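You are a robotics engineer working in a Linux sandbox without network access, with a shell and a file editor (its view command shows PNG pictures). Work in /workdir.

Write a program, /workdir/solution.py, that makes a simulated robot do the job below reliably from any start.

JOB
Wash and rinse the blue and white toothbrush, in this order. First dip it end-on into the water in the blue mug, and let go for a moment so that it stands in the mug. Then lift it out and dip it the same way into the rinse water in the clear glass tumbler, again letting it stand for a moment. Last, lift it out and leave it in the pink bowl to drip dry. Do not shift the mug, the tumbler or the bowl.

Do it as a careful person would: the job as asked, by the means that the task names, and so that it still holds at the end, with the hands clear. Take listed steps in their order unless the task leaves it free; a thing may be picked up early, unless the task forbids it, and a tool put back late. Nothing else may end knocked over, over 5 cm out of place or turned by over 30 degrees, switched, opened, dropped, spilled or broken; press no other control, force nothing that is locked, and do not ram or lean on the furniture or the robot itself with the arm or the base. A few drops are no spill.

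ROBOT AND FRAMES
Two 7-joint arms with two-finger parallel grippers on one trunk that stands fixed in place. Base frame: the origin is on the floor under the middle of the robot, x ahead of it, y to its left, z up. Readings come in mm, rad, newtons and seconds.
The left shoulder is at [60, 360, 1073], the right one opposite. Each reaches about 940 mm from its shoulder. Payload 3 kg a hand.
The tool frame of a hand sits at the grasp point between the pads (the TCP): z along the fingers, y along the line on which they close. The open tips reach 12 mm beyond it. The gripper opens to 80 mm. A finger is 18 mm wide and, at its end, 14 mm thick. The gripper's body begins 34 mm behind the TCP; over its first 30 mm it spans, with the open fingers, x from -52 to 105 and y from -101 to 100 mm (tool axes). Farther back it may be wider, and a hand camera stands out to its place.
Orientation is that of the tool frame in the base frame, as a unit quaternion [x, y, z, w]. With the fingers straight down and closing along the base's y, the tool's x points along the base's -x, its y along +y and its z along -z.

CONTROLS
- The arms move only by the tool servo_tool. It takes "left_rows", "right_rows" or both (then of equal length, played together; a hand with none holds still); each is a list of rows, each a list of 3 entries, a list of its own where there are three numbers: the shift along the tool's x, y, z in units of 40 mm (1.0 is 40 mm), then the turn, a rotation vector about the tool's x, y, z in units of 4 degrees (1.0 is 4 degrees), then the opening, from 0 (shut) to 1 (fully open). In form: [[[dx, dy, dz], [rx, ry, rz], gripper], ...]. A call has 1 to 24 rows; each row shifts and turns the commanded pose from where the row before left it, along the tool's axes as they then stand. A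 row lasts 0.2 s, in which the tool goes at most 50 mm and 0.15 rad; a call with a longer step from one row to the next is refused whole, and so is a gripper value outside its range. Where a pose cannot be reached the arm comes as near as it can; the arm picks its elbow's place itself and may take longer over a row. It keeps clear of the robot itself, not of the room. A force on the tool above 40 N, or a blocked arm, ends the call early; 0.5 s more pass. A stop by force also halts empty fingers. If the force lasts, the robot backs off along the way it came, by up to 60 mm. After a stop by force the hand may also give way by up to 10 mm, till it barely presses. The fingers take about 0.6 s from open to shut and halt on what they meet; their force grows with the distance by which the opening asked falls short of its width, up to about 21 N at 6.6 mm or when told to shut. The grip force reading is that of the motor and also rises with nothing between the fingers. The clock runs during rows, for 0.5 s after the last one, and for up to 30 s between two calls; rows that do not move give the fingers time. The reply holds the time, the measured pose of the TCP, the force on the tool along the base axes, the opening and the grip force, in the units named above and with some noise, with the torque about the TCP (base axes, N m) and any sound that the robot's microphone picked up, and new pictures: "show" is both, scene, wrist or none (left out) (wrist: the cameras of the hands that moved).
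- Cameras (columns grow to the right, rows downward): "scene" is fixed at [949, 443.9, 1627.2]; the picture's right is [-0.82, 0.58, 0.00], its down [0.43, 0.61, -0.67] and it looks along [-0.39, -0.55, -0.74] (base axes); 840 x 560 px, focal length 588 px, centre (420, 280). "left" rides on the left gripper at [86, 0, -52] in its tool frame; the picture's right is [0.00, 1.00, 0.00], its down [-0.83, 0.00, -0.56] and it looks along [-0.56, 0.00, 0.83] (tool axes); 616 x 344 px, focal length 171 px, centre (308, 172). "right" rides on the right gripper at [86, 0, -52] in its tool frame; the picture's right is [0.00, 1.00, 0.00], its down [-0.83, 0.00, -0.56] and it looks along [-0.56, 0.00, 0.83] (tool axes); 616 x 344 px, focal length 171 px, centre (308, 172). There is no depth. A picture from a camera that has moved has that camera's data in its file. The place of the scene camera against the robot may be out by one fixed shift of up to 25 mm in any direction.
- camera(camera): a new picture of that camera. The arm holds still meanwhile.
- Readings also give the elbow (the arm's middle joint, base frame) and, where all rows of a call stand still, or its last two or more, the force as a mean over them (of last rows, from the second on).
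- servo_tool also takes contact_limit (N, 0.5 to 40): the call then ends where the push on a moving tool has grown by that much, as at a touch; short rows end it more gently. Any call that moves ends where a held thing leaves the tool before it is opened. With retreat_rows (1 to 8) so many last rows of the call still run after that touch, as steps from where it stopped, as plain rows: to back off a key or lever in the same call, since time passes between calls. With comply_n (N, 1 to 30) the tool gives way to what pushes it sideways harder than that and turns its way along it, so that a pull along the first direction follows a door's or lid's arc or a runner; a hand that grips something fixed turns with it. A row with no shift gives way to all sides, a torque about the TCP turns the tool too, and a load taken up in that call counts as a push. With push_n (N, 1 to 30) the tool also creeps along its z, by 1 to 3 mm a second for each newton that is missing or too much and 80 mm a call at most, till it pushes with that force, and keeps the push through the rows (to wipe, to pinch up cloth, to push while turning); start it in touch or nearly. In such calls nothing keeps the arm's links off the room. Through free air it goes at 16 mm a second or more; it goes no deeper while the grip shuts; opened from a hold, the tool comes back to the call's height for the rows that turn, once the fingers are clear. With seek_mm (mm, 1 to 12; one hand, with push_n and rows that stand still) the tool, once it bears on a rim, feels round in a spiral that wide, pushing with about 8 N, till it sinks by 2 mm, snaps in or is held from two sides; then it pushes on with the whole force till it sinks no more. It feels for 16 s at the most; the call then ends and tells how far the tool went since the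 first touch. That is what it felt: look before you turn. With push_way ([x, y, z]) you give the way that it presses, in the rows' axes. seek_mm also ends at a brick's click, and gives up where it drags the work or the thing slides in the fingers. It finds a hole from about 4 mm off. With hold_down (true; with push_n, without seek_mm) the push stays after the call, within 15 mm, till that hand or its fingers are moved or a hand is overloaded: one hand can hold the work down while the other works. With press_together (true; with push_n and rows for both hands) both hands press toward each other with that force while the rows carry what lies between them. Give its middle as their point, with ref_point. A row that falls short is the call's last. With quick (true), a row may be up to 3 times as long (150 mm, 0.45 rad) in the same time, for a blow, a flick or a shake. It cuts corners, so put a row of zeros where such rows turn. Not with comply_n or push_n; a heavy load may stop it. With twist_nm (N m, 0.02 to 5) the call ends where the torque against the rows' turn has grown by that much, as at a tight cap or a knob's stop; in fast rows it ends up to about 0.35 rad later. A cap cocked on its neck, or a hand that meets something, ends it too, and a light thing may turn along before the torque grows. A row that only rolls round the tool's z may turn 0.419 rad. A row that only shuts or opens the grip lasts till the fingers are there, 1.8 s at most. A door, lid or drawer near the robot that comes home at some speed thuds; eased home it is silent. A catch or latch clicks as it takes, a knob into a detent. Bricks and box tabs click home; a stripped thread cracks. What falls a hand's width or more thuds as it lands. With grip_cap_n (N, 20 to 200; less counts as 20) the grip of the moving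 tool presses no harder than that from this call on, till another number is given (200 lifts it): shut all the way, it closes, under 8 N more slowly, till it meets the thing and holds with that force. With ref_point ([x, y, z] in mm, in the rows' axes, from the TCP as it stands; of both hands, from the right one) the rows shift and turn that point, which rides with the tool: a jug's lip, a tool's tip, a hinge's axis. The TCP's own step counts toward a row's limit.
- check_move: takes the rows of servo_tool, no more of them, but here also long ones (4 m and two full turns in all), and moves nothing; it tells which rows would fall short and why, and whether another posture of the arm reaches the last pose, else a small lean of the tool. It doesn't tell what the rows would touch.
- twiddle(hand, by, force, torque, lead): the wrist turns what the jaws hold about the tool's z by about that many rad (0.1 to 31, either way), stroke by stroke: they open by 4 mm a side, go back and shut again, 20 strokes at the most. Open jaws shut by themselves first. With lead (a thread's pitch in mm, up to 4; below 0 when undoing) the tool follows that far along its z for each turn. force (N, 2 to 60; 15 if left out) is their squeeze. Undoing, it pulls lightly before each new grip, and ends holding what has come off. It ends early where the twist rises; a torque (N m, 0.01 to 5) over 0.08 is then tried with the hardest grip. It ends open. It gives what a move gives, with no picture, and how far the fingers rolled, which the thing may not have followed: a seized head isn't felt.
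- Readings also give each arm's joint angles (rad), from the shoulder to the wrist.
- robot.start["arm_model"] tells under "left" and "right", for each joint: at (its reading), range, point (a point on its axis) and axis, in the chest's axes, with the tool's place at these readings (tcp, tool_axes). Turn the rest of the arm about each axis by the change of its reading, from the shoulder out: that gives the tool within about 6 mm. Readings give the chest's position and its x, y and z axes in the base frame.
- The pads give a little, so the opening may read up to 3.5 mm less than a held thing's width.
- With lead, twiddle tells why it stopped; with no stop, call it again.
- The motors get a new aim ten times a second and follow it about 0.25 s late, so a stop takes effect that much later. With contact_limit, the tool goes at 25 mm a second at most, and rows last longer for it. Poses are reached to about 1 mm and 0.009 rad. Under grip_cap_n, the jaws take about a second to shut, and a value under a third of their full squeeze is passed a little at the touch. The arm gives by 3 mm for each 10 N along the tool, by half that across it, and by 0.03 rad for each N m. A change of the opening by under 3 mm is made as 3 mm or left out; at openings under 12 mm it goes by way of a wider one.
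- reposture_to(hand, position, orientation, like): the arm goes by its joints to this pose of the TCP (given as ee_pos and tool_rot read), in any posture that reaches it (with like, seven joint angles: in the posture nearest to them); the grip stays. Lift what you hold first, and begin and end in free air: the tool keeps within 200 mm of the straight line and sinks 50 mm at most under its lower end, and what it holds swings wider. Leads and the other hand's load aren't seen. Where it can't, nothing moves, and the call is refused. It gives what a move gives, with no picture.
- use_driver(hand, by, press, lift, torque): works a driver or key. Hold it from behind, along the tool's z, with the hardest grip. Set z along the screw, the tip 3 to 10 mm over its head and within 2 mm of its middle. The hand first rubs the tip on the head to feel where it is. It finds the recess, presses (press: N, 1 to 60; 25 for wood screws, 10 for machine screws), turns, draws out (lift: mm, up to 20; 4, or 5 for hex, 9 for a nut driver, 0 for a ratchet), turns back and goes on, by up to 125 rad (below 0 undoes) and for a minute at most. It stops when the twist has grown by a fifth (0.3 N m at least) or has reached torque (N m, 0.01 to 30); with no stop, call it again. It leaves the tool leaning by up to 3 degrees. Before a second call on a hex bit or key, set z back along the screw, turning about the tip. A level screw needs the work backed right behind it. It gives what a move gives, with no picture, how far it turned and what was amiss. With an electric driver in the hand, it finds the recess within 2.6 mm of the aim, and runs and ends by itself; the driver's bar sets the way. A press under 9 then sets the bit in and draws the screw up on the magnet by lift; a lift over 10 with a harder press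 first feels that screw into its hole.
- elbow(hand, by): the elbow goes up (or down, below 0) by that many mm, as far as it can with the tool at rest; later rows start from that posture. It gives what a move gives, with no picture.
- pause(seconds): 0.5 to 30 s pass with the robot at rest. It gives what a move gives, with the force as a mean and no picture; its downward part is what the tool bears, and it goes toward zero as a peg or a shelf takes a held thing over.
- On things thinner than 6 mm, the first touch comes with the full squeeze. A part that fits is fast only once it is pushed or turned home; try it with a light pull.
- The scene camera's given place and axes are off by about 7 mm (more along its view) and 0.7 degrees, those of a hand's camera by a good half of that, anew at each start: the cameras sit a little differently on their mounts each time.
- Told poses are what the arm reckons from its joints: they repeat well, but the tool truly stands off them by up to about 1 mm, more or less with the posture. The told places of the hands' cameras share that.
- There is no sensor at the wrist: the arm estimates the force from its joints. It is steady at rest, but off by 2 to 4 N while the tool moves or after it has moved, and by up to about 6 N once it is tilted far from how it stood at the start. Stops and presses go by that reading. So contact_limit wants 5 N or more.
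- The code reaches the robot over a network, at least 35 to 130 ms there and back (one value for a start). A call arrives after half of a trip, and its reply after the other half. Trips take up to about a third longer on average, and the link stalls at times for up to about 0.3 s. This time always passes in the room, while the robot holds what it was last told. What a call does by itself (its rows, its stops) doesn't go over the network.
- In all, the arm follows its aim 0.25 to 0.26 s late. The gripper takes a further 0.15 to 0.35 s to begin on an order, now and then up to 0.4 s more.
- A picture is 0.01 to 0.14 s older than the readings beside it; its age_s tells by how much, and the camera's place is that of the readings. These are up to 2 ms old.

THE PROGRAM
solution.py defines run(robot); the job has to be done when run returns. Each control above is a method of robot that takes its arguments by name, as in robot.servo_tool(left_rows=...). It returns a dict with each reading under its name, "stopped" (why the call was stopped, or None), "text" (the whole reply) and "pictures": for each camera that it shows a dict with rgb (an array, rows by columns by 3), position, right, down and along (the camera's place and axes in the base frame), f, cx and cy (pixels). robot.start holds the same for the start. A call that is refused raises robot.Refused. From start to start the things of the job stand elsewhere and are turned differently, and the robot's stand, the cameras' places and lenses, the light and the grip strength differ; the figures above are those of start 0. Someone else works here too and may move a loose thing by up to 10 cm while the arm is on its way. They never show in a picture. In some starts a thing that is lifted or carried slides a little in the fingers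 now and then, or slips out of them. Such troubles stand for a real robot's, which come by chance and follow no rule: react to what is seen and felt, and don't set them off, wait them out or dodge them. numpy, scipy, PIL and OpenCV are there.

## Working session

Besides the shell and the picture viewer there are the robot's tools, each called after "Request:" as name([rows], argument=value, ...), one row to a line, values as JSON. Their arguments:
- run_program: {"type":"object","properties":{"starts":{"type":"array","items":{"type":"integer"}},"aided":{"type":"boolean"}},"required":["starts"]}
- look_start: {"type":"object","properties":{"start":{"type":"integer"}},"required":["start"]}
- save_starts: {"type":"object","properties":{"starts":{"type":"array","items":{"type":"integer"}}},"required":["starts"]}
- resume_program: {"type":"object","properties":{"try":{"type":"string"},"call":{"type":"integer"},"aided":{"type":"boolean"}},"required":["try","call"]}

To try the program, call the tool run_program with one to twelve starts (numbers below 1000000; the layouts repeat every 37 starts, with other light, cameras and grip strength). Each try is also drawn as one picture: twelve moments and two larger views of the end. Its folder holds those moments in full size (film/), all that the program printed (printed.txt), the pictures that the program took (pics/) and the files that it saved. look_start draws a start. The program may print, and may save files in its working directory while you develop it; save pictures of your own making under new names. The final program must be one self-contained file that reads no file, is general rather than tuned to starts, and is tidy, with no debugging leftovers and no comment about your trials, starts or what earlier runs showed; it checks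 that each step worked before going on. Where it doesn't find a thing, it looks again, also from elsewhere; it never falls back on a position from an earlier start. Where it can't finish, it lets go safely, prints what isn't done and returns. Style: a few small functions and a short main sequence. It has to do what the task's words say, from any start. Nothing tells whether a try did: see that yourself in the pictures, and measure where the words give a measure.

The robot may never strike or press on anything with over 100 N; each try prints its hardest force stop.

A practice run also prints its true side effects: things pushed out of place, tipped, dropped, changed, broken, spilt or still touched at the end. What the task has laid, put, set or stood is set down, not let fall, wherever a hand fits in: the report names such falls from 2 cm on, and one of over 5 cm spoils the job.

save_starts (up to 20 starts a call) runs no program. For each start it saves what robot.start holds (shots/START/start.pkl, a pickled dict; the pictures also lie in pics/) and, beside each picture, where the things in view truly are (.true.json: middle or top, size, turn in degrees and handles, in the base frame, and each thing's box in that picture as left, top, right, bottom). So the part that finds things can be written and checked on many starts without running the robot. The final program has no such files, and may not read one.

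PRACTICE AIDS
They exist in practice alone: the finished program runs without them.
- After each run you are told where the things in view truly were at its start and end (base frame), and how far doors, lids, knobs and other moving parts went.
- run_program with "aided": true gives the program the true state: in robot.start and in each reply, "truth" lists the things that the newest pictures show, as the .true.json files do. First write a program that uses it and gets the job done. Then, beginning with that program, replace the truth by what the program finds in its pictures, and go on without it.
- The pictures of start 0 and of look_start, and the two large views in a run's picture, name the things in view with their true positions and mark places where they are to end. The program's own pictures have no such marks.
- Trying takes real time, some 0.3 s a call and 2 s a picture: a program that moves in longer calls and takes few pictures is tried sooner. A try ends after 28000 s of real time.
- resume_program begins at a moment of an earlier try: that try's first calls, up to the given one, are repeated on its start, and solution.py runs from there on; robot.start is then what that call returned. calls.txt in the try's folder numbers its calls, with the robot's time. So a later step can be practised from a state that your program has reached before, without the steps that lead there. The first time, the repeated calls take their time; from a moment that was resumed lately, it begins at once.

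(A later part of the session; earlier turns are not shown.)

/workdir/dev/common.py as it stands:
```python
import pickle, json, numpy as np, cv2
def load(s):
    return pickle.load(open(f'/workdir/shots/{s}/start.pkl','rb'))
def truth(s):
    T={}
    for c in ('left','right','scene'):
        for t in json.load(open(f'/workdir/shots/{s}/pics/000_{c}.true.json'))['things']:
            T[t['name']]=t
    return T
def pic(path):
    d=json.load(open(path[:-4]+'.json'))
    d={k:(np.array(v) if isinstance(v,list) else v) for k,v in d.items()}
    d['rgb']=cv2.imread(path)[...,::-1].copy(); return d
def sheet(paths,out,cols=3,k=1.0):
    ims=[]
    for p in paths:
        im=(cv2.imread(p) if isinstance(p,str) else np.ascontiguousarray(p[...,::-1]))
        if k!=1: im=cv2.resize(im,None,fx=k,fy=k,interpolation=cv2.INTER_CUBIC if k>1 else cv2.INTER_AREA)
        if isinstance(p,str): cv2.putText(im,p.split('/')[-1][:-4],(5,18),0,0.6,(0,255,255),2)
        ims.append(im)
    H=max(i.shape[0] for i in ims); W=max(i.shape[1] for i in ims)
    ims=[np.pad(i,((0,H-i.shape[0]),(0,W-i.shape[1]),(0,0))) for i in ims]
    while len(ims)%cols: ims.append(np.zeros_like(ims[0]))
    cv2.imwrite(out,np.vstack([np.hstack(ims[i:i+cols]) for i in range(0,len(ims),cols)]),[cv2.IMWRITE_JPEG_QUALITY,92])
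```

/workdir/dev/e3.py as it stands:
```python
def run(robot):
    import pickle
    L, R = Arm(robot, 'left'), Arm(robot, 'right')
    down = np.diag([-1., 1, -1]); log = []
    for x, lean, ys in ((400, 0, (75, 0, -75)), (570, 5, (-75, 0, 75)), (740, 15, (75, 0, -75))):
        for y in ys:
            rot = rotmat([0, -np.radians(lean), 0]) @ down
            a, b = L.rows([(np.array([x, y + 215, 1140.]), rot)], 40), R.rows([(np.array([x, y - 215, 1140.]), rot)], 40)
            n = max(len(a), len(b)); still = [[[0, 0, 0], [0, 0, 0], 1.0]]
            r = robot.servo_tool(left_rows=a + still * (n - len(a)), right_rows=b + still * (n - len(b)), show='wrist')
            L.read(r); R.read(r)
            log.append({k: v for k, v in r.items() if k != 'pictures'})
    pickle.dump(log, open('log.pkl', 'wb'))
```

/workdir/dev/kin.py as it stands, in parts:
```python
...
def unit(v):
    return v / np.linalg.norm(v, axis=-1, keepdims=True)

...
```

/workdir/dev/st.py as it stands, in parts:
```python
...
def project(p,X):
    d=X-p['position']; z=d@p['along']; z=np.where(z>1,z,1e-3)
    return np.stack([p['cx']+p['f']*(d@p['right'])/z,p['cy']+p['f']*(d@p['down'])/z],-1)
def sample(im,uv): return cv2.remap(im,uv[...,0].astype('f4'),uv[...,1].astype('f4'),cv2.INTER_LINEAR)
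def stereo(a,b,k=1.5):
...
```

Request:
run_program(starts=[37,38,40,42,44,49,58,61,63,68,69,72], aided=true)

```text
start 37: the program ran to its end; ended at 13 s after 9 calls; force stops 0; side effects: none; picture: runs/005_start37/film.png
truly, at the start (base frame, mm): toothbrush middle [629.0, 188.0, 758.0], turned -86.0 degrees; mug middle [600.0, 6.0, 797.0], turned -152.0 degrees; tumbler middle [728.0, 218.0, 796.0], turned 171.0 degrees; pink bowl middle [835.0, -180.0, 899.0], turned 90.0 degrees
truly, at the end (base frame, mm): toothbrush middle [629.0, 188.0, 758.0], turned -86.0 degrees; mug middle [600.0, 6.0, 797.0], turned -152.0 degrees; tumbler middle [728.0, 218.0, 796.0], turned 171.0 degrees; pink bowl middle [835.0, -180.0, 899.0], turned 90.0 degrees; book middle [850.0, -212.0, 842.0], turned 114.0 degrees; spray bottle trigger middle [857.0, 399.0, 975.0], turned to -0.0 degrees (shut 0.0, open 20.0); book middle [850.0, -216.0, 805.0], turned 111.0 degrees; spray bottle middle [870.0, 365.0, 885.0], turned -70.0 degrees; book middle [850.0, -220.0, 768.0], turned 108.0 degrees; black tea tin middle [995.0, 125.0, 807.0], turned 105.0 degrees; lid middle [1015.0, 365.0, 891.0], turned 110.0 degrees
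truly, parts that move: spray bottle trigger turns from 0 (shut) to 20 (open) degrees: -0 at the start, -0 to -0 on the way, -0 at the end

start 38: the program ran to its end; ended at 16 s after 9 calls; force stops 0; side effects: none; picture: runs/005_start38/film.png
truly, at the start (base frame, mm): toothbrush middle [744.0, -128.0, 758.0], turned 119.0 degrees; mug middle [578.0, -43.0, 797.0], turned -161.0 degrees; tumbler middle [399.0, 55.0, 796.0], turned 82.0 degrees; pink bowl middle [930.0, 135.0, 899.0], turned 180.0 degrees; spray bottle trigger middle [351.0, 157.0, 975.0], turned to -0.0 degrees (shut 0.0, open 20.0); lid middle [385.0, 315.0, 891.0], turned -160.0 degrees; dial scale pan middle [464.0, 445.0, 888.0], slid to -0.0 (shut -2.0, open 20.0); black tea tin middle [625.0, 295.0, 807.0], turned -165.0 degrees; spray bottle middle [385.0, 170.0, 885.0], turned 20.0 degrees; blue cracker bag middle [745.0, 350.0, 822.0], turned -158.0 degrees; wipes canister middle [385.0, 315.0, 821.0], turned -160.0 degrees; dial postal scale middle [465.0, 443.0, 806.0], turned -158.0 degrees; light meter middle [555.0, 450.0, 787.0], turned -160.0 degrees
truly, at the end (base frame, mm): toothbrush middle [744.0, -128.0, 758.0], turned 119.0 degrees; mug middle [578.0, -43.0, 797.0], turned -161.0 degrees; tumbler middle [399.0, 55.0, 796.0], turned 82.0 degrees; pink bowl middle [930.0, 135.0, 899.0], turned 180.0 degrees; book middle [962.0, 150.0, 842.0], turned -156.0 degrees; blue cracker bag middle [745.0, 350.0, 822.0], turned -158.0 degrees; black tea tin middle [625.0, 295.0, 807.0], turned -165.0 degrees; book middle [966.0, 150.0, 805.0], turned -159.0 degrees; spray bottle trigger middle [351.0, 157.0, 975.0], turned to -0.0 degrees (shut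 0.0, open 20.0); book middle [970.0, 150.0, 768.0], turned -162.0 degrees
truly, parts that move: spray bottle trigger turns from 0 (shut) to 20 (open) degrees: -0 at the start, -0 to -0 on the way, -0 at the end; dial scale pan slides from -2 (shut) to 20 (open) mm: -0 at the start, -0 to -0 on the way, -0 at the end

start 40: the program ran to its end; ended at 13 s after 9 calls; force stops 0; side effects: none; picture: runs/005_start40/film.png
truly, at the start (base frame, mm): toothbrush middle [628.0, 7.0, 758.0], turned -61.0 degrees; mug middle [860.0, 5.0, 797.0], turned 86.0 degrees; tumbler middle [717.0, 209.0, 796.0], turned 149.0 degrees; pink bowl middle [835.0, -280.0, 899.0], turned 90.0 degrees; spray bottle trigger middle [857.0, 300.0, 975.0], turned to -0.0 degrees (shut 0.0, open 20.0); book middle [850.0, -312.0, 842.0], turned 114.0 degrees; book middle [850.0, -316.0, 805.0], turned 111.0 degrees
truly, at the end (base frame, mm): toothbrush middle [628.0, 7.0, 758.0], turned -61.0 degrees; mug middle [860.0, 5.0, 797.0], turned 86.0 degrees; tumbler middle [717.0, 209.0, 796.0], turned 149.0 degrees; pink bowl middle [835.0, -280.0, 899.0], turned 90.0 degrees; spray bottle trigger middle [857.0, 300.0, 975.0], turned to -0.0 degrees (shut 0.0, open 20.0); book middle [850.0, -312.0, 842.0], turned 114.0 degrees; spray bottle middle [870.0, 265.0, 885.0], turned -70.0 degrees; book middle [850.0, -316.0, 805.0], turned 111.0 degrees; book middle [850.0, -320.0, 768.0], turned 108.0 degrees; lid middle [1015.0, 265.0, 891.0], turned 110.0 degrees; black tea tin middle [995.0, 25.0, 807.0], turned 105.0 degrees; wipes canister middle [1015.0, 265.0, 821.0], turned 110.0 degrees
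truly, parts that move: spray bottle trigger turns from 0 (shut) to 20 (open) degrees: -0 at the start, -0 to -0 on the way, -0 at the end

start 42: the program ran to its end; ended at 14 s after 9 calls; force stops 0; side effects: none; picture: runs/005_start42/film.png
truly, at the start (base frame, mm): toothbrush middle [649.0, 80.0, 758.0], turned -125.0 degrees; mug middle [826.0, 58.0, 797.0], turned -54.0 degrees; tumbler middle [864.0, 194.0, 796.0], turned -9.0 degrees; pink bowl middle [835.0, -230.0, 899.0], turned 90.0 degrees; spray bottle trigger middle [857.0, 349.0, 975.0], turned to -0.0 degrees (shut 0.0, open 20.0)
truly, at the end (base frame, mm): toothbrush middle [649.0, 80.0, 758.0], turned -125.0 degrees; mug middle [826.0, 58.0, 797.0], turned -54.0 degrees; tumbler middle [864.0, 194.0, 796.0], turned -9.0 degrees; pink bowl middle [835.0, -230.0, 899.0], turned 90.0 degrees; spray bottle trigger middle [857.0, 349.0, 975.0], turned to -0.0 degrees (shut 0.0, open 20.0); book middle [850.0, -262.0, 842.0], turned 114.0 degrees; book middle [850.0, -266.0, 805.0], turned 111.0 degrees; spray bottle middle [870.0, 315.0, 885.0], turned -70.0 degrees; book middle [850.0, -270.0, 768.0], turned 108.0 degrees; lid middle [1015.0, 315.0, 891.0], turned 110.0 degrees; black tea tin middle [995.0, 75.0, 807.0], turned 105.0 degrees
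truly, parts that move: spray bottle trigger turns from 0 (shut) to 20 (open) degrees: -0 at the start, -0 to -0 on the way, -0 at the end

start 44: the program ran to its end; ended at 16 s after 9 calls; force stops 0; side effects: none; picture: runs/005_start44/film.png
truly, at the start (base frame, mm): toothbrush middle [783.0, -114.0, 758.0], turned 71.0 degrees; mug middle [582.0, 33.0, 797.0], turned -91.0 degrees; tumbler middle [447.0, 61.0, 796.0], turned -2.0 degrees; pink bowl middle [930.0, 135.0, 899.0], turned 180.0 degrees; spray bottle trigger middle [351.0, 157.0, 975.0], turned to -0.0 degrees (shut 0.0, open 20.0); lid middle [385.0, 315.0, 891.0], turned -160.0 degrees; dial scale pan middle [464.0, 445.0, 888.0], slid to -0.0 (shut -2.0, open 20.0); spray bottle middle [385.0, 170.0, 885.0], turned 20.0 degrees; wipes canister middle [385.0, 315.0, 821.0], turned -160.0 degrees
truly, at the end (base frame, mm): toothbrush middle [783.0, -114.0, 758.0], turned 71.0 degrees; mug middle [582.0, 33.0, 797.0], turned -91.0 degrees; tumbler middle [447.0, 61.0, 796.0], turned -2.0 degrees; pink bowl middle [930.0, 135.0, 899.0], turned 180.0 degrees; book middle [962.0, 150.0, 842.0], turned -156.0 degrees; blue cracker bag middle [745.0, 350.0, 822.0], turned -158.0 degrees; black tea tin middle [625.0, 295.0, 807.0], turned -165.0 degrees; book middle [966.0, 150.0, 805.0], turned -159.0 degrees; spray bottle trigger middle [351.0, 157.0, 975.0], turned to -0.0 degrees (shut 0.0, open 20.0); book middle [970.0, 150.0, 768.0], turned -162.0 degrees
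truly, parts that move: spray bottle trigger turns from 0 (shut) to 20 (open) degrees: -0 at the start, -0 to -0 on the way, -0 at the end; dial scale pan slides from -2 (shut) to 20 (open) mm: -0 at the start, -0 to -0 on the way, -0 at the end

start 49: the program ran to its end; ended at 16 s after 9 calls; force stops 0; side effects: none; picture: runs/005_start49/film.png
truly, at the start (base frame, mm): toothbrush middle [628.0, -32.0, 758.0], turned -60.0 degrees; mug middle [634.0, 187.0, 797.0], turned 92.0 degrees; tumbler middle [850.0, 220.0, 796.0], turned -69.0 degrees; pink bowl middle [835.0, -180.0, 899.0], turned 90.0 degrees; spray bottle trigger middle [857.0, 400.0, 975.0], turned to -0.0 degrees (shut 0.0, open 20.0); book middle [850.0, -212.0, 842.0], turned 114.0 degrees; spray bottle middle [870.0, 365.0, 885.0], turned -70.0 degrees; book middle [850.0, -216.0, 805.0], turned 111.0 degrees; book middle [850.0, -220.0, 768.0], turned 108.0 degrees
truly, at the end (base frame, mm): toothbrush middle [628.0, -32.0, 758.0], turned -60.0 degrees; mug middle [634.0, 187.0, 797.0], turned 92.0 degrees; tumbler middle [850.0, 220.0, 796.0], turned -69.0 degrees; pink bowl middle [835.0, -180.0, 899.0], turned 90.0 degrees; book middle [850.0, -212.0, 842.0], turned 114.0 degrees; spray bottle trigger middle [857.0, 400.0, 975.0], turned to -0.0 degrees (shut 0.0, open 20.0); book middle [850.0, -216.0, 805.0], turned 111.0 degrees; spray bottle middle [870.0, 365.0, 885.0], turned -70.0 degrees; book middle [850.0, -220.0, 768.0], turned 108.0 degrees; black tea tin middle [995.0, 125.0, 807.0], turned 105.0 degrees; lid middle [1015.0, 365.0, 891.0], turned 110.0 degrees
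truly, parts that move: spray bottle trigger turns from 0 (shut) to 20 (open) degrees: -0 at the start, -0 to -0 on the way, -0 at the end

start 58: the program ran to its end; ended at 16 s after 9 calls; force stops 0; side effects: none; picture: runs/005_start58/film.png
truly, at the start (base frame, mm): toothbrush middle [709.0, 117.0, 758.0], turned 90.0 degrees; mug middle [835.0, -19.0, 797.0], turned 34.0 degrees; tumbler middle [800.0, 110.0, 796.0], turned 90.0 degrees; pink bowl middle [835.0, -280.0, 899.0], turned 90.0 degrees; spray bottle trigger middle [857.0, 299.0, 975.0], turned to -0.0 degrees (shut 0.0, open 20.0); spray bottle middle [870.0, 265.0, 885.0], turned -70.0 degrees; book middle [850.0, -312.0, 842.0], turned 114.0 degrees
truly, at the end (base frame, mm): toothbrush middle [709.0, 117.0, 758.0], turned 90.0 degrees; mug middle [835.0, -19.0, 797.0], turned 34.0 degrees; tumbler middle [800.0, 110.0, 796.0], turned 90.0 degrees; pink bowl middle [835.0, -280.0, 899.0], turned 90.0 degrees; spray bottle trigger middle [857.0, 299.0, 975.0], turned to -0.0 degrees (shut 0.0, open 20.0); book middle [850.0, -312.0, 842.0], turned 114.0 degrees; spray bottle middle [870.0, 265.0, 885.0], turned -70.0 degrees; book middle [850.0, -316.0, 805.0], turned 111.0 degrees; book middle [850.0, -320.0, 768.0], turned 108.0 degrees; lid middle [1015.0, 265.0, 891.0], turned 110.0 degrees; black tea tin middle [995.0, 25.0, 807.0], turned 105.0 degrees; wipes canister middle [1015.0, 265.0, 821.0], turned 110.0 degrees
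truly, parts that move: spray bottle trigger turns from 0 (shut) to 20 (open) degrees: -0 at the start, -0 to -0 on the way, -0 at the end

start 61: the program ran to its end; ended at 16 s after 9 calls; force stops 0; side effects: none; picture: runs/005_start61/film.png
truly, at the start (base frame, mm): toothbrush middle [774.0, -113.0, 758.0], turned -112.0 degrees; mug middle [673.0, 146.0, 797.0], turned 102.0 degrees; tumbler middle [375.0, 53.0, 796.0], turned -161.0 degrees; pink bowl middle [930.0, 135.0, 899.0], turned 180.0 degrees; dial scale pan middle [464.0, 445.0, 888.0], slid to -0.0 (shut -2.0, open 20.0); spray bottle trigger middle [351.0, 157.0, 975.0], turned to -0.0 degrees (shut 0.0, open 20.0); lid middle [385.0, 315.0, 891.0], turned -160.0 degrees; black tea tin middle [625.0, 295.0, 807.0], turned -165.0 degrees
truly, at the end (base frame, mm): toothbrush middle [774.0, -113.0, 758.0], turned -112.0 degrees; mug middle [673.0, 146.0, 797.0], turned 102.0 degrees; pink bowl middle [930.0, 135.0, 899.0], turned 180.0 degrees; book middle [962.0, 150.0, 842.0], turned -156.0 degrees; blue cracker bag middle [745.0, 350.0, 822.0], turned -158.0 degrees; black tea tin middle [625.0, 295.0, 807.0], turned -165.0 degrees; book middle [966.0, 150.0, 805.0], turned -159.0 degrees; spray bottle trigger middle [351.0, 157.0, 975.0], turned to -0.0 degrees (shut 0.0, open 20.0); book middle [970.0, 150.0, 768.0], turned -162.0 degrees
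truly, parts that move: dial scale pan slides from -2 (shut) to 20 (open) mm: -0 at the start, -0 to -0 on the way, -0 at the end; spray bottle trigger turns from 0 (shut) to 20 (open) degrees: -0 at the start, -0 to -0 on the way, -0 at the end

start 63: the program ran to its end; ended at 16 s after 9 calls; force stops 0; side effects: none; picture: runs/005_start63/film.png
truly, at the start (base frame, mm): toothbrush middle [582.0, 73.0, 758.0], turned 90.0 degrees; mug middle [639.0, -182.0, 797.0], turned -79.0 degrees; tumbler middle [677.0, 116.0, 796.0], turned 59.0 degrees; pink bowl middle [835.0, -280.0, 899.0], turned 90.0 degrees; spray bottle trigger middle [857.0, 300.0, 975.0], turned to -0.0 degrees (shut 0.0, open 20.0)
truly, at the end (base frame, mm): toothbrush middle [582.0, 73.0, 758.0], turned 90.0 degrees; mug middle [639.0, -182.0, 797.0], turned -79.0 degrees; tumbler middle [677.0, 116.0, 796.0], turned 59.0 degrees; pink bowl middle [835.0, -280.0, 899.0], turned 90.0 degrees; spray bottle trigger middle [857.0, 300.0, 975.0], turned to -0.0 degrees (shut 0.0, open 20.0); book middle [850.0, -312.0, 842.0], turned 114.0 degrees; spray bottle middle [870.0, 265.0, 885.0], turned -70.0 degrees; book middle [850.0, -316.0, 805.0], turned 111.0 degrees; lid middle [1015.0, 265.0, 891.0], turned 110.0 degrees; book middle [850.0, -320.0, 768.0], turned 108.0 degrees; black tea tin middle [995.0, 25.0, 807.0], turned 105.0 degrees; wipes canister middle [1015.0, 265.0, 821.0], turned 110.0 degrees
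truly, parts that move: spray bottle trigger turns from 0 (shut) to 20 (open) degrees: -0 at the start, -0 to -0 on the way, -0 at the end

start 68: the program ran to its end; ended at 17 s after 9 calls; force stops 0; side effects: none; picture: runs/005_start68/film.png
truly, at the start (base frame, mm): toothbrush middle [682.0, 189.0, 758.0], turned -178.0 degrees; mug middle [641.0, -55.0, 797.0], turned -91.0 degrees; tumbler middle [690.0, 278.0, 796.0], turned 13.0 degrees; pink bowl middle [835.0, -180.0, 899.0], turned 90.0 degrees; spray bottle trigger middle [857.0, 400.0, 975.0], turned to -0.0 degrees (shut 0.0, open 20.0); book middle [850.0, -212.0, 842.0], turned 114.0 degrees
truly, at the end (base frame, mm): toothbrush middle [682.0, 189.0, 758.0], turned -178.0 degrees; mug middle [641.0, -55.0, 797.0], turned -91.0 degrees; tumbler middle [690.0, 278.0, 796.0], turned 13.0 degrees; pink bowl middle [835.0, -180.0, 899.0], turned 90.0 degrees; book middle [850.0, -212.0, 842.0], turned 114.0 degrees; spray bottle trigger middle [857.0, 400.0, 975.0], turned to -0.0 degrees (shut 0.0, open 20.0); book middle [850.0, -216.0, 805.0], turned 111.0 degrees; spray bottle middle [870.0, 365.0, 885.0], turned -70.0 degrees; book middle [850.0, -220.0, 768.0], turned 108.0 degrees; black tea tin middle [995.0, 125.0, 807.0], turned 105.0 degrees; lid middle [1015.0, 365.0, 891.0], turned 110.0 degrees
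truly, parts that move: spray bottle trigger turns from 0 (shut) to 20 (open) degrees: -0 at the start, -0 to -0 on the way, -0 at the end

start 69: the program ran to its end; ended at 15 s after 9 calls; force stops 0; side effects: none; picture: runs/005_start69/film.png
truly, at the start (base frame, mm): toothbrush middle [591.0, -58.0, 758.0], turned -147.0 degrees; mug middle [843.0, 193.0, 797.0], turned 109.0 degrees; tumbler middle [750.0, 372.0, 796.0], turned 67.0 degrees; pink bowl middle [835.0, -180.0, 899.0], turned 90.0 degrees; spray bottle trigger middle [857.0, 400.0, 975.0], turned to -0.0 degrees (shut 0.0, open 20.0)
truly, at the end (base frame, mm): toothbrush middle [591.0, -58.0, 758.0], turned -147.0 degrees; mug middle [843.0, 193.0, 797.0], turned 109.0 degrees; tumbler middle [750.0, 372.0, 796.0], turned 67.0 degrees; pink bowl middle [835.0, -180.0, 899.0], turned 90.0 degrees; book middle [850.0, -212.0, 842.0], turned 114.0 degrees; spray bottle trigger middle [857.0, 400.0, 975.0], turned to -0.0 degrees (shut 0.0, open 20.0); book middle [850.0, -216.0, 805.0], turned 111.0 degrees; spray bottle middle [870.0, 365.0, 885.0], turned -70.0 degrees; book middle [850.0, -220.0, 768.0], turned 108.0 degrees; black tea tin middle [995.0, 125.0, 807.0], turned 105.0 degrees; lid middle [1015.0, 365.0, 891.0], turned 110.0 degrees
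truly, parts that move: spray bottle trigger turns from 0 (shut) to 20 (open) degrees: -0 at the start, -0 to -0 on the way, -0 at the end

start 72: the program ran to its end; ended at 12 s after 9 calls; force stops 0; side effects: none; picture: runs/005_start72/film.png
truly, at the start (base frame, mm): toothbrush middle [698.0, 229.0, 758.0], turned 162.0 degrees; mug middle [649.0, -186.0, 797.0], turned -90.0 degrees; tumbler middle [823.0, -27.0, 796.0], turned -22.0 degrees; pink bowl middle [835.0, -230.0, 899.0], turned 90.0 degrees; spray bottle trigger middle [857.0, 349.0, 975.0], turned to -0.0 degrees (shut 0.0, open 20.0)
truly, at the end (base frame, mm): toothbrush middle [698.0, 229.0, 758.0], turned 162.0 degrees; mug middle [649.0, -186.0, 797.0], turned -90.0 degrees; tumbler middle [823.0, -27.0, 796.0], turned -22.0 degrees; pink bowl middle [835.0, -230.0, 899.0], turned 90.0 degrees; spray bottle trigger middle [857.0, 349.0, 975.0], turned to -0.0 degrees (shut 0.0, open 20.0); book middle [850.0, -262.0, 842.0], turned 114.0 degrees; book middle [850.0, -266.0, 805.0], turned 111.0 degrees; spray bottle middle [870.0, 315.0, 885.0], turned -70.0 degrees; book middle [850.0, -270.0, 768.0], turned 108.0 degrees; lid middle [1015.0, 315.0, 891.0], turned 110.0 degrees; black tea tin middle [995.0, 75.0, 807.0], turned 105.0 degrees
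truly, parts that move: spray bottle trigger turns from 0 (shut) to 20 (open) degrees: -0 at the start, -0 to -0 on the way, -0 at the end
```

```bash
cd /workdir/dev; ls ../runs/005_start37/pics | grep png | tr '\n' ' '; cat >> common.py <<'E'
import glob
def survey_pics(s,run='005'):
    out={}
    for h in('left','right'):
        out[h]=[pic(f) for f in sorted(glob.glob(f'/workdir/runs/{run}_start{s}/pics/*_{h}.png'))[1:10]]
    return out
def world(s):
    """true boxes: name -> (x,y,yaw,size,foot,top)"""
    T=truth(s%37); b=T['pink bowl']['centre']; out={}
    A={'book1':(850,-262,114,270,200,861),'book2':(850,-266,111,270,200,824),'book3':(850,-270,108,270,200,787),'tin':(995,75,105,100,90,865),'spray':(870,315,-70,111,58,1020),
       'bag':(1050,-45,112,140,104,895),'wipes':(1015,315,110,80,80,896),'scale':(1143,236,112,112,125,888),'meter':(1150,145,110,50,80,825)}
    for n,(x,y,yaw,a,c,top) in A.items():
        if b[0]>900: x,y,yaw=700-y,x-700,yaw+90
        else: y+=b[1]+230
        out[n]=(x,y,yaw,a,c,top)
    m=T['mug']; y=np.radians(m['yaw']); u=np.array([np.cos(y),np.sin(y)]); c=np.array(m['centre'][:2])-18.5*u
    out['mug']=(*c,None,79,79,845); out['handle']=(*(c+58*u),m['yaw'],38,14,835)
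    out['tumbler']=(*T['tumbler']['centre'][:2],None,80,80,842); out['bowl']=(*b[:2],None,170,170,937)
    t=T['toothbrush']; out['brush']=(*t['centre'][:2],t['yaw'],190,15,760)
    return out
E
cat > st2.py <<'E'
from st import *
from scipy import ndimage as ni
import sys,os
S=[37,38,40,42,44,49,58,61,63,68,69,72]
def clouds(s):
    f=f'/tmp/cl{s}.pkl'
    if os.path.exists(f): return pickle.load(open(f,'rb'))
    P=survey_pics(s); out=[]
    for h in P:
        for i in(0,1,3,4,6,7):
            X,C,_,_=stereo(P[h][i],P[h][i+1]); k=(X[:,2]>650)&(X[:,2]<1100)&(np.linalg.norm(X-P[h][i]['position'],axis=1)<750); out.append((X[k].astype('f4'),C[k]))
    pickle.dump(out,open(f,'wb')); return out
def draw(im,s,k=1,x0=250,y0=-550):
    for n,(x,y,yaw,a,c,top) in world(s).items():
        if yaw is None: cv2.circle(im,(int((y-y0)*k),int((x-x0)*k)),int(a/2*k),(255,255,255),1)
        else:
            t=np.radians(yaw); R=np.array([[np.cos(t),-np.sin(t)],[np.sin(t),np.cos(t)]]); p=np.array([[1,1],[1,-1],[-1,-1],[-1,1]])*[a/2,c/2]@R.T+[x-x0,y-y0]
            cv2.polylines(im,[(p[:,::-1]*k).astype(int)],True,(255,255,255),1)
if __name__=='__main__':
  out=[]
  for s in S:
    V=np.zeros((180,220,40))
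    zs=[]
    for X,C in clouds(s):
        H,_=np.histogramdd(X,bins=V.shape,range=((250,1150),(-550,550),(700,1100)))
        V+=ni.maximum_filter(H>0,(2,2,2)); zs.append(np.median(X[abs(X[:,2]-750)<20,2]))
    print(s,np.round(zs))
    h=((V>=3)*np.arange(40)).max(2)
    im=np.ascontiguousarray(cv2.resize(cv2.applyColorMap((h*7).clip(0,255).astype('u1'),cv2.COLORMAP_TURBO)[...,::-1],None,fx=2.5,fy=2.5,interpolation=0)); draw(im,s,.5); out.append(im)
  sheet(out,'z.jpg',4,0.9)
E
time python3 st2.py
```

```text
000_left.png 000_right.png 000_scene.png 001_left.png 001_right.png 002_left.png 002_right.png 003_left.png 003_right.png 004_left.png 004_right.png 006_left.png 006_right.png 007_left.png 007_right.png 008_left.png 008_right.png 009_left.png 009_right.png 011_left.png 011_right.png 37 [745. 748. 743. 746. 738. 756. 750. 752. 741. 762. 746. 757.]
38 [748. 744. 744. 746. 744. 745. 759. 759. 758. 755. 756. 755.]
40 [752. 754. 751. 749. 754. 751. 752. 752. 756. 753. 753. 746.]
42 [754. 755. 751. 754. 755. 754. 750. 754. 753. 751. 752. 755.]
44 [751. 750. 757. 747. 752. 742. 750. 744. 744. 748. 747. 738.]
49 [747. 743. 746. 747. 741. 757. 752. 747. 752. 755. 746. 757.]
58 [754. 753. 758. 752. 754. 754. 747. 748. 750. 753. 751. 753.]
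61 [750. 750. 748. 747. 748. 748. 738. 737. 738. 737. 744. 738.]
63 [748. 753. 744. 754. 751. 751. 742. 745. 746. 744. 747. 744.]
68 [755. 755. 754. 755. 754. 753. 746. 744. 746. 746. 745. 747.]
69 [737. 750. 748. 743. 745. 743. 745. 751. 749. 747. 750. 751.]
72 [750. 755. 744. 755. 750. 756. 755. 759. 758. 755. 758. 756.]
real	1m33.803s
user	1m13.817s
sys	0m20.764s
```

View /workdir/dev/z.jpg

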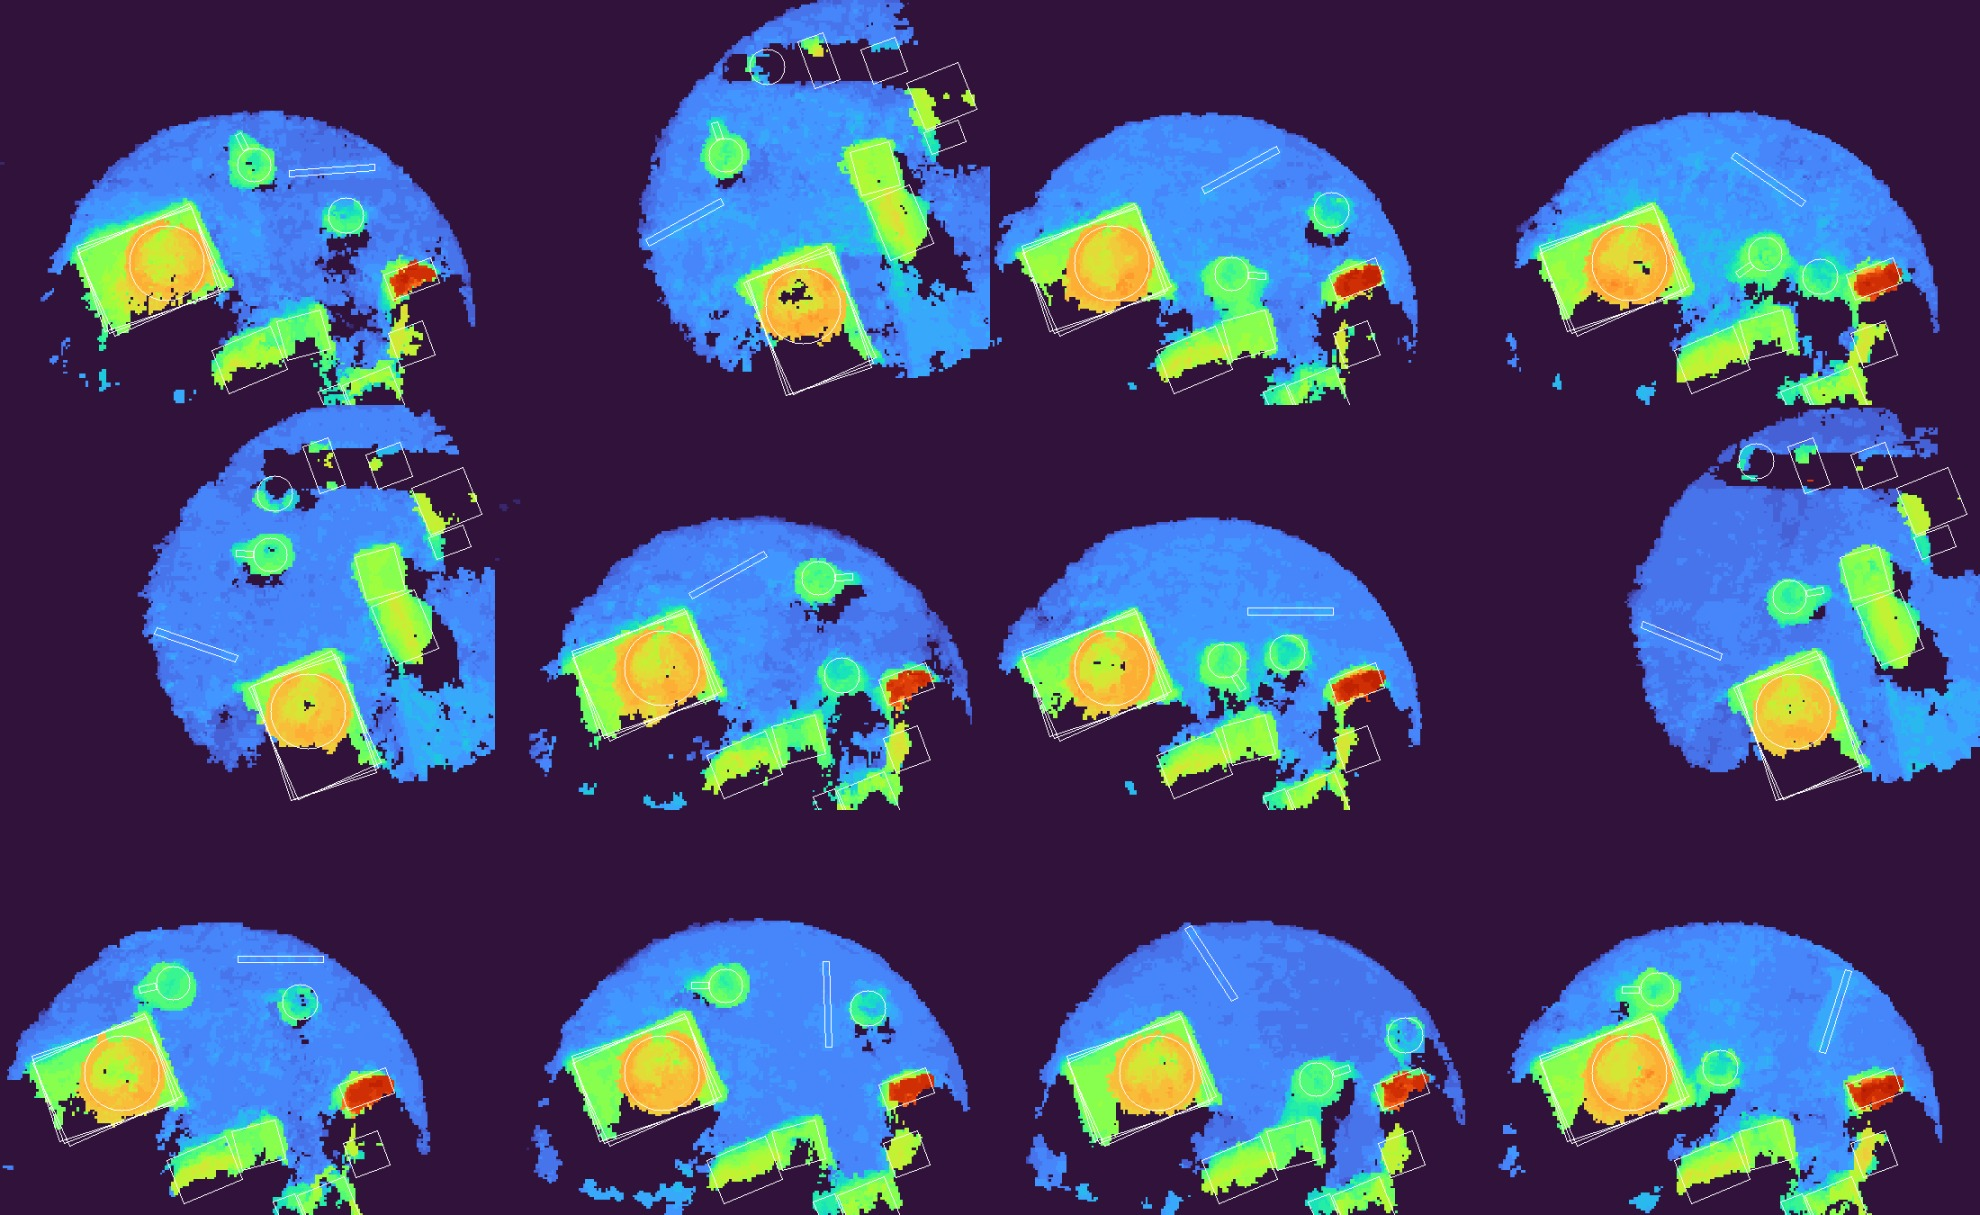

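```bash
cd /workdir/dev; cat > fing.py <<'E'
from st import *
ims=[]
cam=dict(position=np.array([86,0,-52.]),right=np.array([0,1.,0]),down=unit(np.array([-.8275,0,-.5615])),along=unit(np.array([-.5615,0,.8275])),f=171.,cx=308.,cy=172.)
for s,h in((38,'left'),(38,'right'),(61,'right'),(72,'right')):
    P=survey_pics(s)[h]
    m=np.mean([p['rgb'] for p in P],0).astype('u1')
    k=4; im=cv2.resize(m[200:344,90:530],None,fx=k,fy=k,interpolation=cv2.INTER_CUBIC)
    for sg in(1,-1):
        for x in(-9,9):
            for z in(-5,12):
                for y in (40,48):
                    uv=project(cam,np.array([x,sg*y,z],float)); cv2.circle(im,tuple(((uv-[90,200])*k).astype(int).tolist()),2,(255,0,0),-1)
    ims.append(im[:400])
sheet(ims,'z.jpg',1)
import pickle
log=pickle.load(open('../runs/005_start38/log.pkl','rb'))
for i in (0,4,8):
  for h in ('left','right'):
    p=survey_pics(38)[h][i]; R=Rot.from_quat(log[i][h+'_tool_rot']).as_matrix()
    print((p['position']-log[i][h+'_ee_pos'])@R, p['along']@R, p['right']@R, p['age_s'])
E
python3 fing.py
```

```text
[ 89.3988212   -0.67879882 -51.1       ] [-5.62399675e-01  7.24799675e-04  8.26900000e-01] [0.0027    0.9999966 0.001    ] 0.038
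[ 85.89485621   0.27189486 -52.47189486] [-0.56164935  0.00087505  0.82732495] [2.40098640e-03 1.00000680e+00 4.93199014e-04] 0.039
[ 88.93912971  -0.7644427  -51.21773945] [-0.56227431  0.00139254  0.82693591] [2.93567090e-03 9.99996325e-01 3.19149630e-04] 0.037
[ 86.01448372   0.63939517 -52.56158068] [-0.56203675  0.00178135  0.8272346 ] [3.35191960e-03 1.00001128e+00 7.60254013e-05] 0.038
[ 89.31950556  -0.48730926 -50.83029074] [-0.5620734   0.0013644   0.82705502] [ 1.46206485e-03  1.00000617e+00 -6.40196170e-04] 0.028
[ 85.86431182   0.50350145 -51.89437775] [-5.63233815e-01  6.57515482e-04  8.26331657e-01] [1.57192437e-03 1.00000779e+00 1.51029378e-04] 0.029
```

View /workdir/dev/z.jpg

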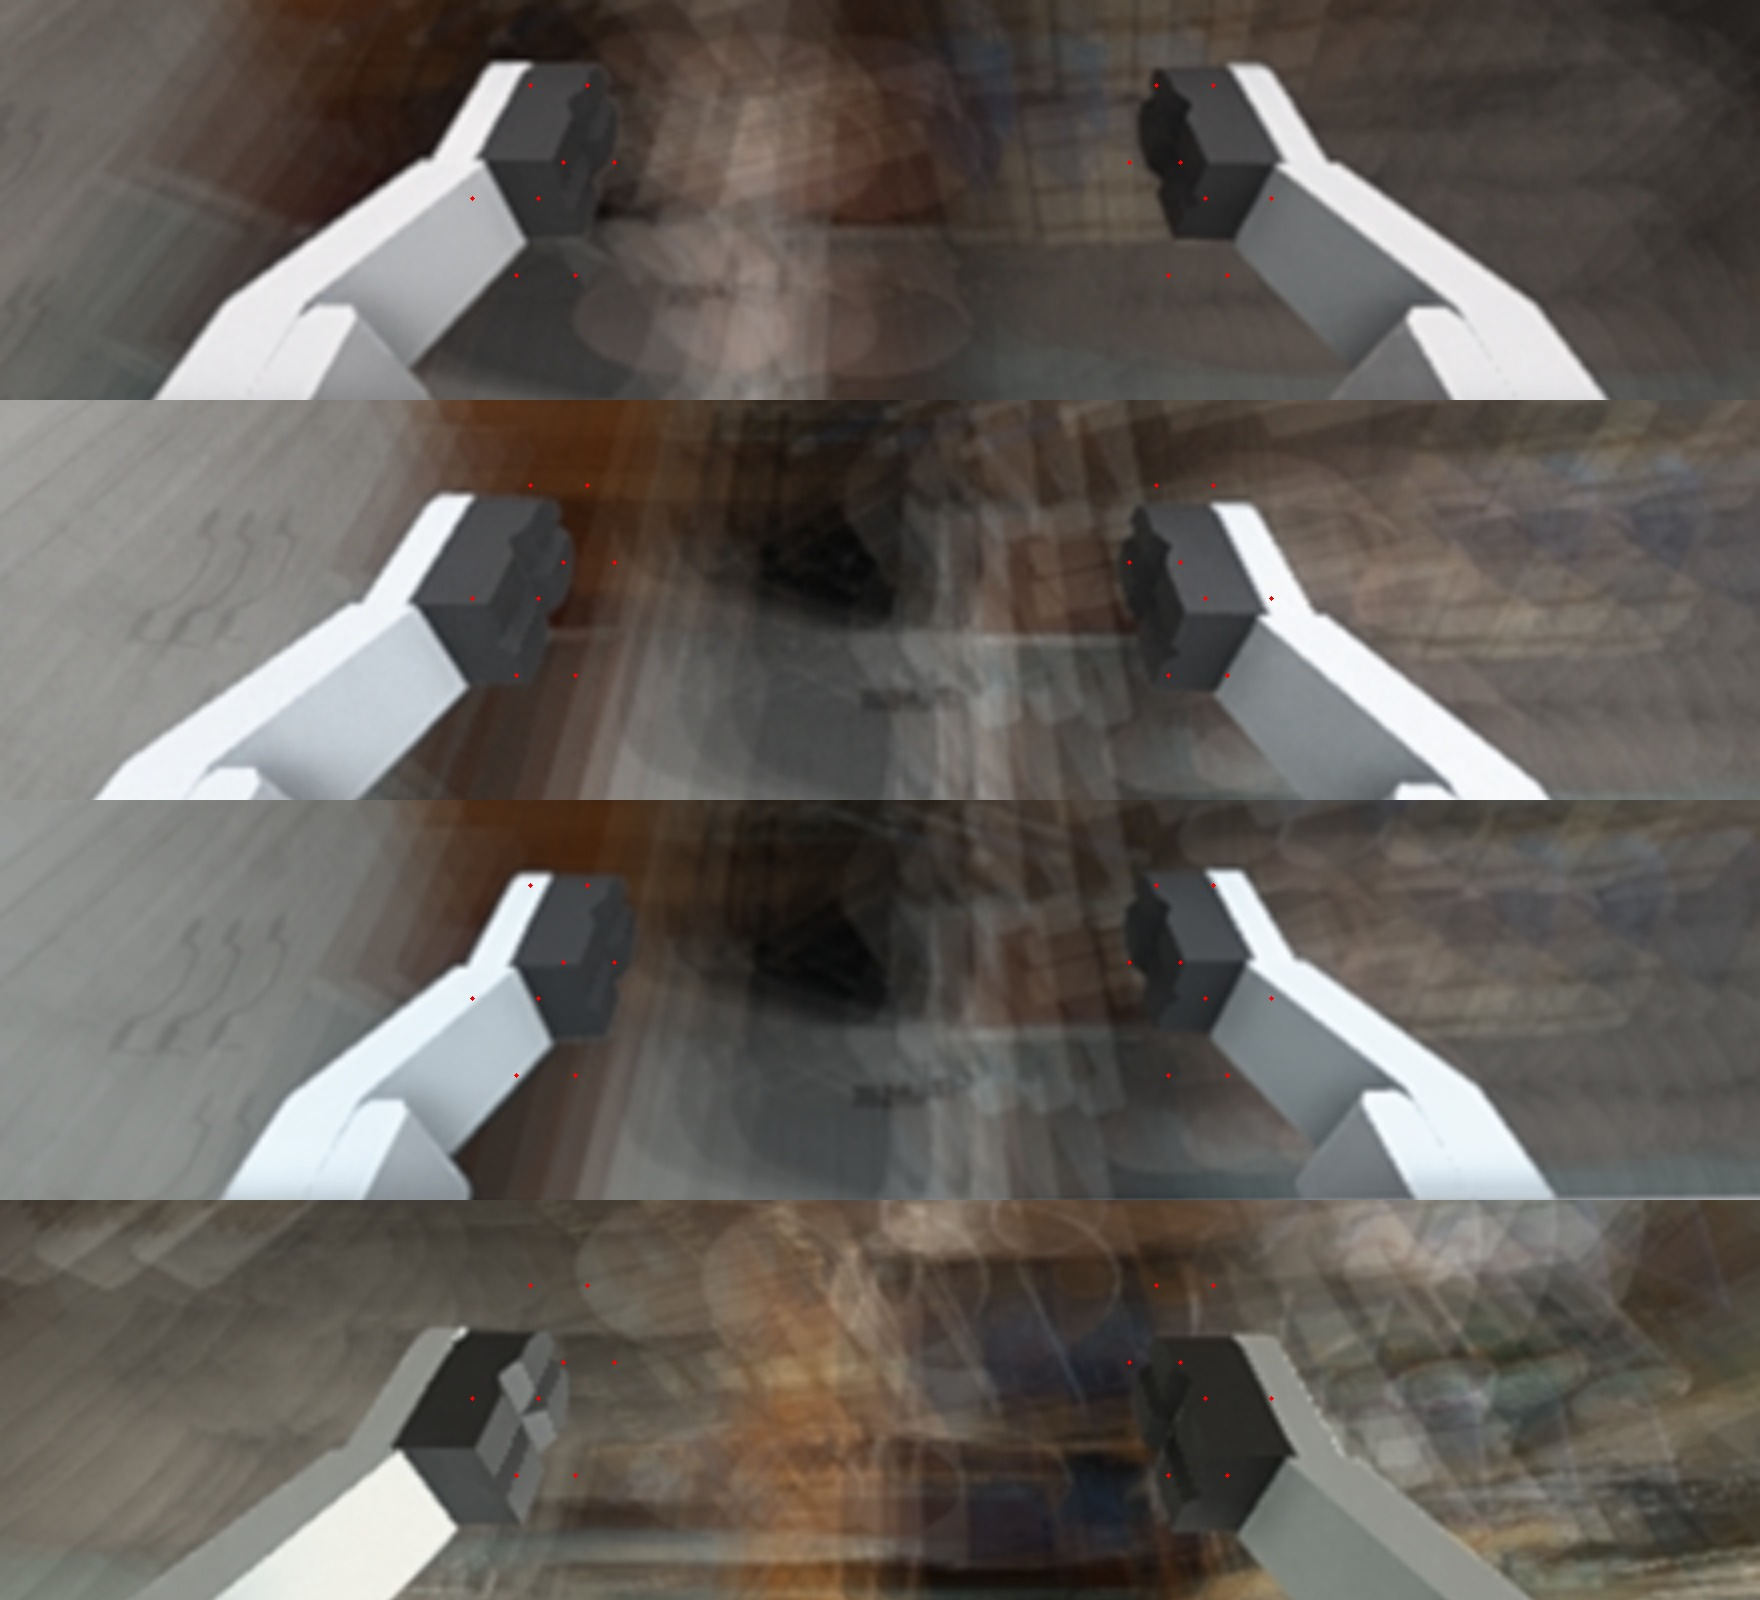

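```bash
cd /workdir/dev; cat > cal.py <<'E'
from st import *
from scipy import ndimage as ni, optimize as op
def tool_cam(p,pos,R):
    return dict(p,position=(p['position']-pos)@R,right=p['right']@R,down=p['down']@R,along=p['along']@R)
def read(img,uv):
    return ni.map_coordinates(img,[uv[...,1]-.5,uv[...,0]-.5],order=1,mode='nearest')
CORNER=np.array([9,48,-5.])
def calib(cam,grey,roll=True):
    t=np.linspace(1,15,8)[:,None]
    edge=np.vstack([CORNER+t*[0,0,1],CORNER-t*[1,0,0]])
    out=np.repeat([[0,.8,0],[0,.4,-.6]],8,0)
    side=np.array([[[1,1,1]],[[1,-1,1]]])
    light,dark=((edge+out)*side).reshape(-1,3),((edge-out)*side).reshape(-1,3)
    g=np.log(ni.gaussian_filter(grey,.7)+20)
    def score(x):
        x=np.atleast_2d(x); 
        def at(P):
            Q=P[None]-x[:,None,:3]; Q=Q-np.cross(x[:,None,3:4]/200*cam['along'],Q-cam['position'])
            return read(g,project(cam,Q))
        d=(at(light)-at(dark)).reshape(len(x),4,8)
        return np.sqrt(np.maximum(d.mean(2),0)).mean(1)
    r=np.arange(-15,15.1,1.); G=np.stack(np.meshgrid(r,r,r,[0]),-1).reshape(-1,4); x=G[score(G).argmax()]
    x=op.minimize(lambda x:-score(x)[0],x,method='Nelder-Mead',options=dict(initial_simplex=x+np.vstack([np.zeros(4),np.eye(4)*.6]),xatol=.02)).x
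    return x,score(x)[0]
if __name__=='__main__':
    A=[]
    for s in range(40):
        d=load(s)
        for h in('left','right'):
            p=d['pictures'][h]; c=tool_cam(p,np.array(d[h+'_ee_pos']),Rot.from_quat(d[h+'_tool_rot']).as_matrix())
            x,sc=calib(c,p['rgb'].mean(2)); A.append([*x,sc,*c['position']])
    A=np.array(A); print(A.mean(0).round(2),A.std(0).round(2),np.median(A,0).round(2)); print(np.sort(A[:,4])[:10].round(2)); print(np.abs(A[:,:4]).max(0))
    for s in [37,38,40,42,44,49,58,61,63,68,69,72]:
        log=pickle.load(open(f'../runs/005_start{s}/log.pkl','rb'))
        for h in('left','right'):
            P=survey_pics(s)[h]; c=tool_cam(P[0],np.array(log[0][h+'_ee_pos']),Rot.from_quat(log[0][h+'_tool_rot']).as_matrix())
            x,sc=calib(c,np.mean([p['rgb'] for p in P],(0,3))); x1,_=calib(c,P[4]['rgb'].mean(2)); print(s,h,x.round(1),round(sc,2),(x1-x).round(1))
E
time python3 cal.py
```

```text
[-1.810e+00 -2.100e-01  1.390e+00 -4.500e-01  9.200e-01  8.642e+01
  3.000e-02 -5.222e+01] [3.32 2.53 4.39 0.98 0.03 0.66 0.57 0.22] [-1.49e+00 -1.50e-01  8.80e-01 -5.20e-01  9.20e-01  8.64e+01  2.00e-02
 -5.22e+01]
[0.85 0.86 0.86 0.86 0.87 0.87 0.87 0.87 0.87 0.88]
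[ 9.97218261  6.46326378 10.54811809  2.87054627]
37 left [ 0.4  2.3 -1.8 -0.6] 0.92 [ 0.1 -0.1 -0.  -0.3]
37 right [-4.2 -1.6  3.9  0.3] 0.88 [-0. -0. -0. -0.]
38 left [-7.6 -0.6 -3.7 -0.3] 0.9 [ 0.   0.1 -0.   0.3]
38 right [-4.1  3.   3.8 -1.9] 0.9 [ 0.  -0.   0.  -0.1]
40 left [1.8 4.7 4.2 0.3] 0.94 [ 0.  0. -0. -0.]
40 right [-3.8 -0.5  7.2  0.8] 0.93 [ 0. -0.  0.  0.]
42 left [ 2.8 -1.   3.3  0.2] 0.91 [-0.   0.   0.   0.1]
42 right [-3.6 -0.1  6.   1.7] 0.96 [ 0.  -0.   0.  -0.1]
44 left [-7.3  0.1  5.6 -0.5] 0.9 [-0.  -0.1 -0.  -0.3]
44 right [-0.8 -1.3 -4.6 -1.6] 0.92 [-0. -0.  0. -0.]
49 left [-3.1  0.5  0.8 -1.4] 0.85 [0.  0.1 0.  0.5]
49 right [ 3.2 -1.5  3.5 -0.2] 0.9 [ 0.1 -0.1 -0.  -0.5]
58 left [-3.7  0.1  5.2  0.1] 0.94 [0.  0.  0.  0.2]
58 right [ 1.7 -1.2  2.9 -1.8] 0.92 [ 0.1 -0.2  0.1 -0.6]
61 left [-3.9 -4.1 -0.1 -2.2] 0.94 [-0.  0.  0.  0.]
61 right [ 0.9 -0.7 -6.7  0.3] 0.89 [ 0. -0.  0. -0.]
63 left [-1.7  3.4  2.7  0. ] 0.93 [-0.   0.1  0.   0.3]
63 right [ 5.6 -3.  -4.3 -0.4] 0.95 [ 0.  0. -0.  0.]
68 left [-4.2 -2.4  4.5  0.5] 0.98 [-0.  -0.  -0.  -0.2]
68 right [-11.   -1.5  -1.1   1.1] 0.94 [-0.  -0.2  0.  -0.9]
69 left [-6.   0.7 -1.9 -0.8] 0.94 [-0.  -0.   0.  -0.1]
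69 right [-0.6 -2.6  1.1  0.3] 0.91 [ 0.  -0.  -0.  -0.1]
72 left [-0.5 -3.2  3.6 -0.8] 0.94 [-0.  -0.  -0.  -0.1]
72 right [-4.2  3.1  8.3 -1.8] 0.93 [-0.  0.  0.  0.]
real	0m52.231s
user	0m44.921s
sys	0m7.344s
```

```bash
cd /workdir/dev; cat > data.py <<'E'
from st import *
import cal,os
cal.CORNER=np.array([9,49.2,-5.])
S=[37,38,40,42,44,49,58,61,63,68,69,72]
def views(s):
    f=f'/tmp/off{s}.pkl'; log=pickle.load(open(f'../runs/005_start{s}/log.pkl','rb')); P=survey_pics(s)
    Rs={h:[Rot.from_quat(l[h+'_tool_rot']).as_matrix() for l in log] for h in P}
    if not os.path.exists(f):
        pickle.dump({h:cal.calib(cal.tool_cam(P[h][0],np.array(log[0][h+'_ee_pos']),Rs[h][0]),P[h][0]['rgb'].mean(2))[0][:3] for h in P},open(f,'wb'))
    off=pickle.load(open(f,'rb'))
    for h in P:
        for p,R in zip(P[h],Rs[h]): p['position']=p['position']+R@off[h]
    return P
E
cat > top.py <<'E'
from data import *
out=[]
for s in [38,40,42,44,69,72]:
    P=views(s); V=P['left']+P['right']; W=world(s); row=[]
    for n,z,ext in(('tumbler',842,75),('mug',845,75),('bowl',937,120),('brush',756,120)):
        c=W[n][:2]; a=np.linspace(-ext,ext,200); X=np.stack([*np.meshgrid(c[0]+a,c[1]+a,indexing='ij'),np.full((200,200),z)],-1)
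        acc=0;w=0; best=None
        for p in V:
            uv=project(p,X); m=(uv[...,0]>0)&(uv[...,0]<615)&(uv[...,1]>0)&(uv[...,1]<215)
            d=((X-p['position'])@p['along']); ww=m/np.linalg.norm(X-p['position'],axis=-1)**3
            im=sample(p['rgb'],uv); acc=acc+im*ww[...,None]; w=w+ww
            if best is None or ww[100,100]>best[0]: best=(ww[100,100],im)
        row.append(np.hstack([(acc/np.maximum(w,1e-15)[...,None]).astype('u1'),best[1]]))
    out.append(np.hstack(row))
sheet(out,'z.jpg',1)
E
python3 top.py
```

```text
(no output)
```

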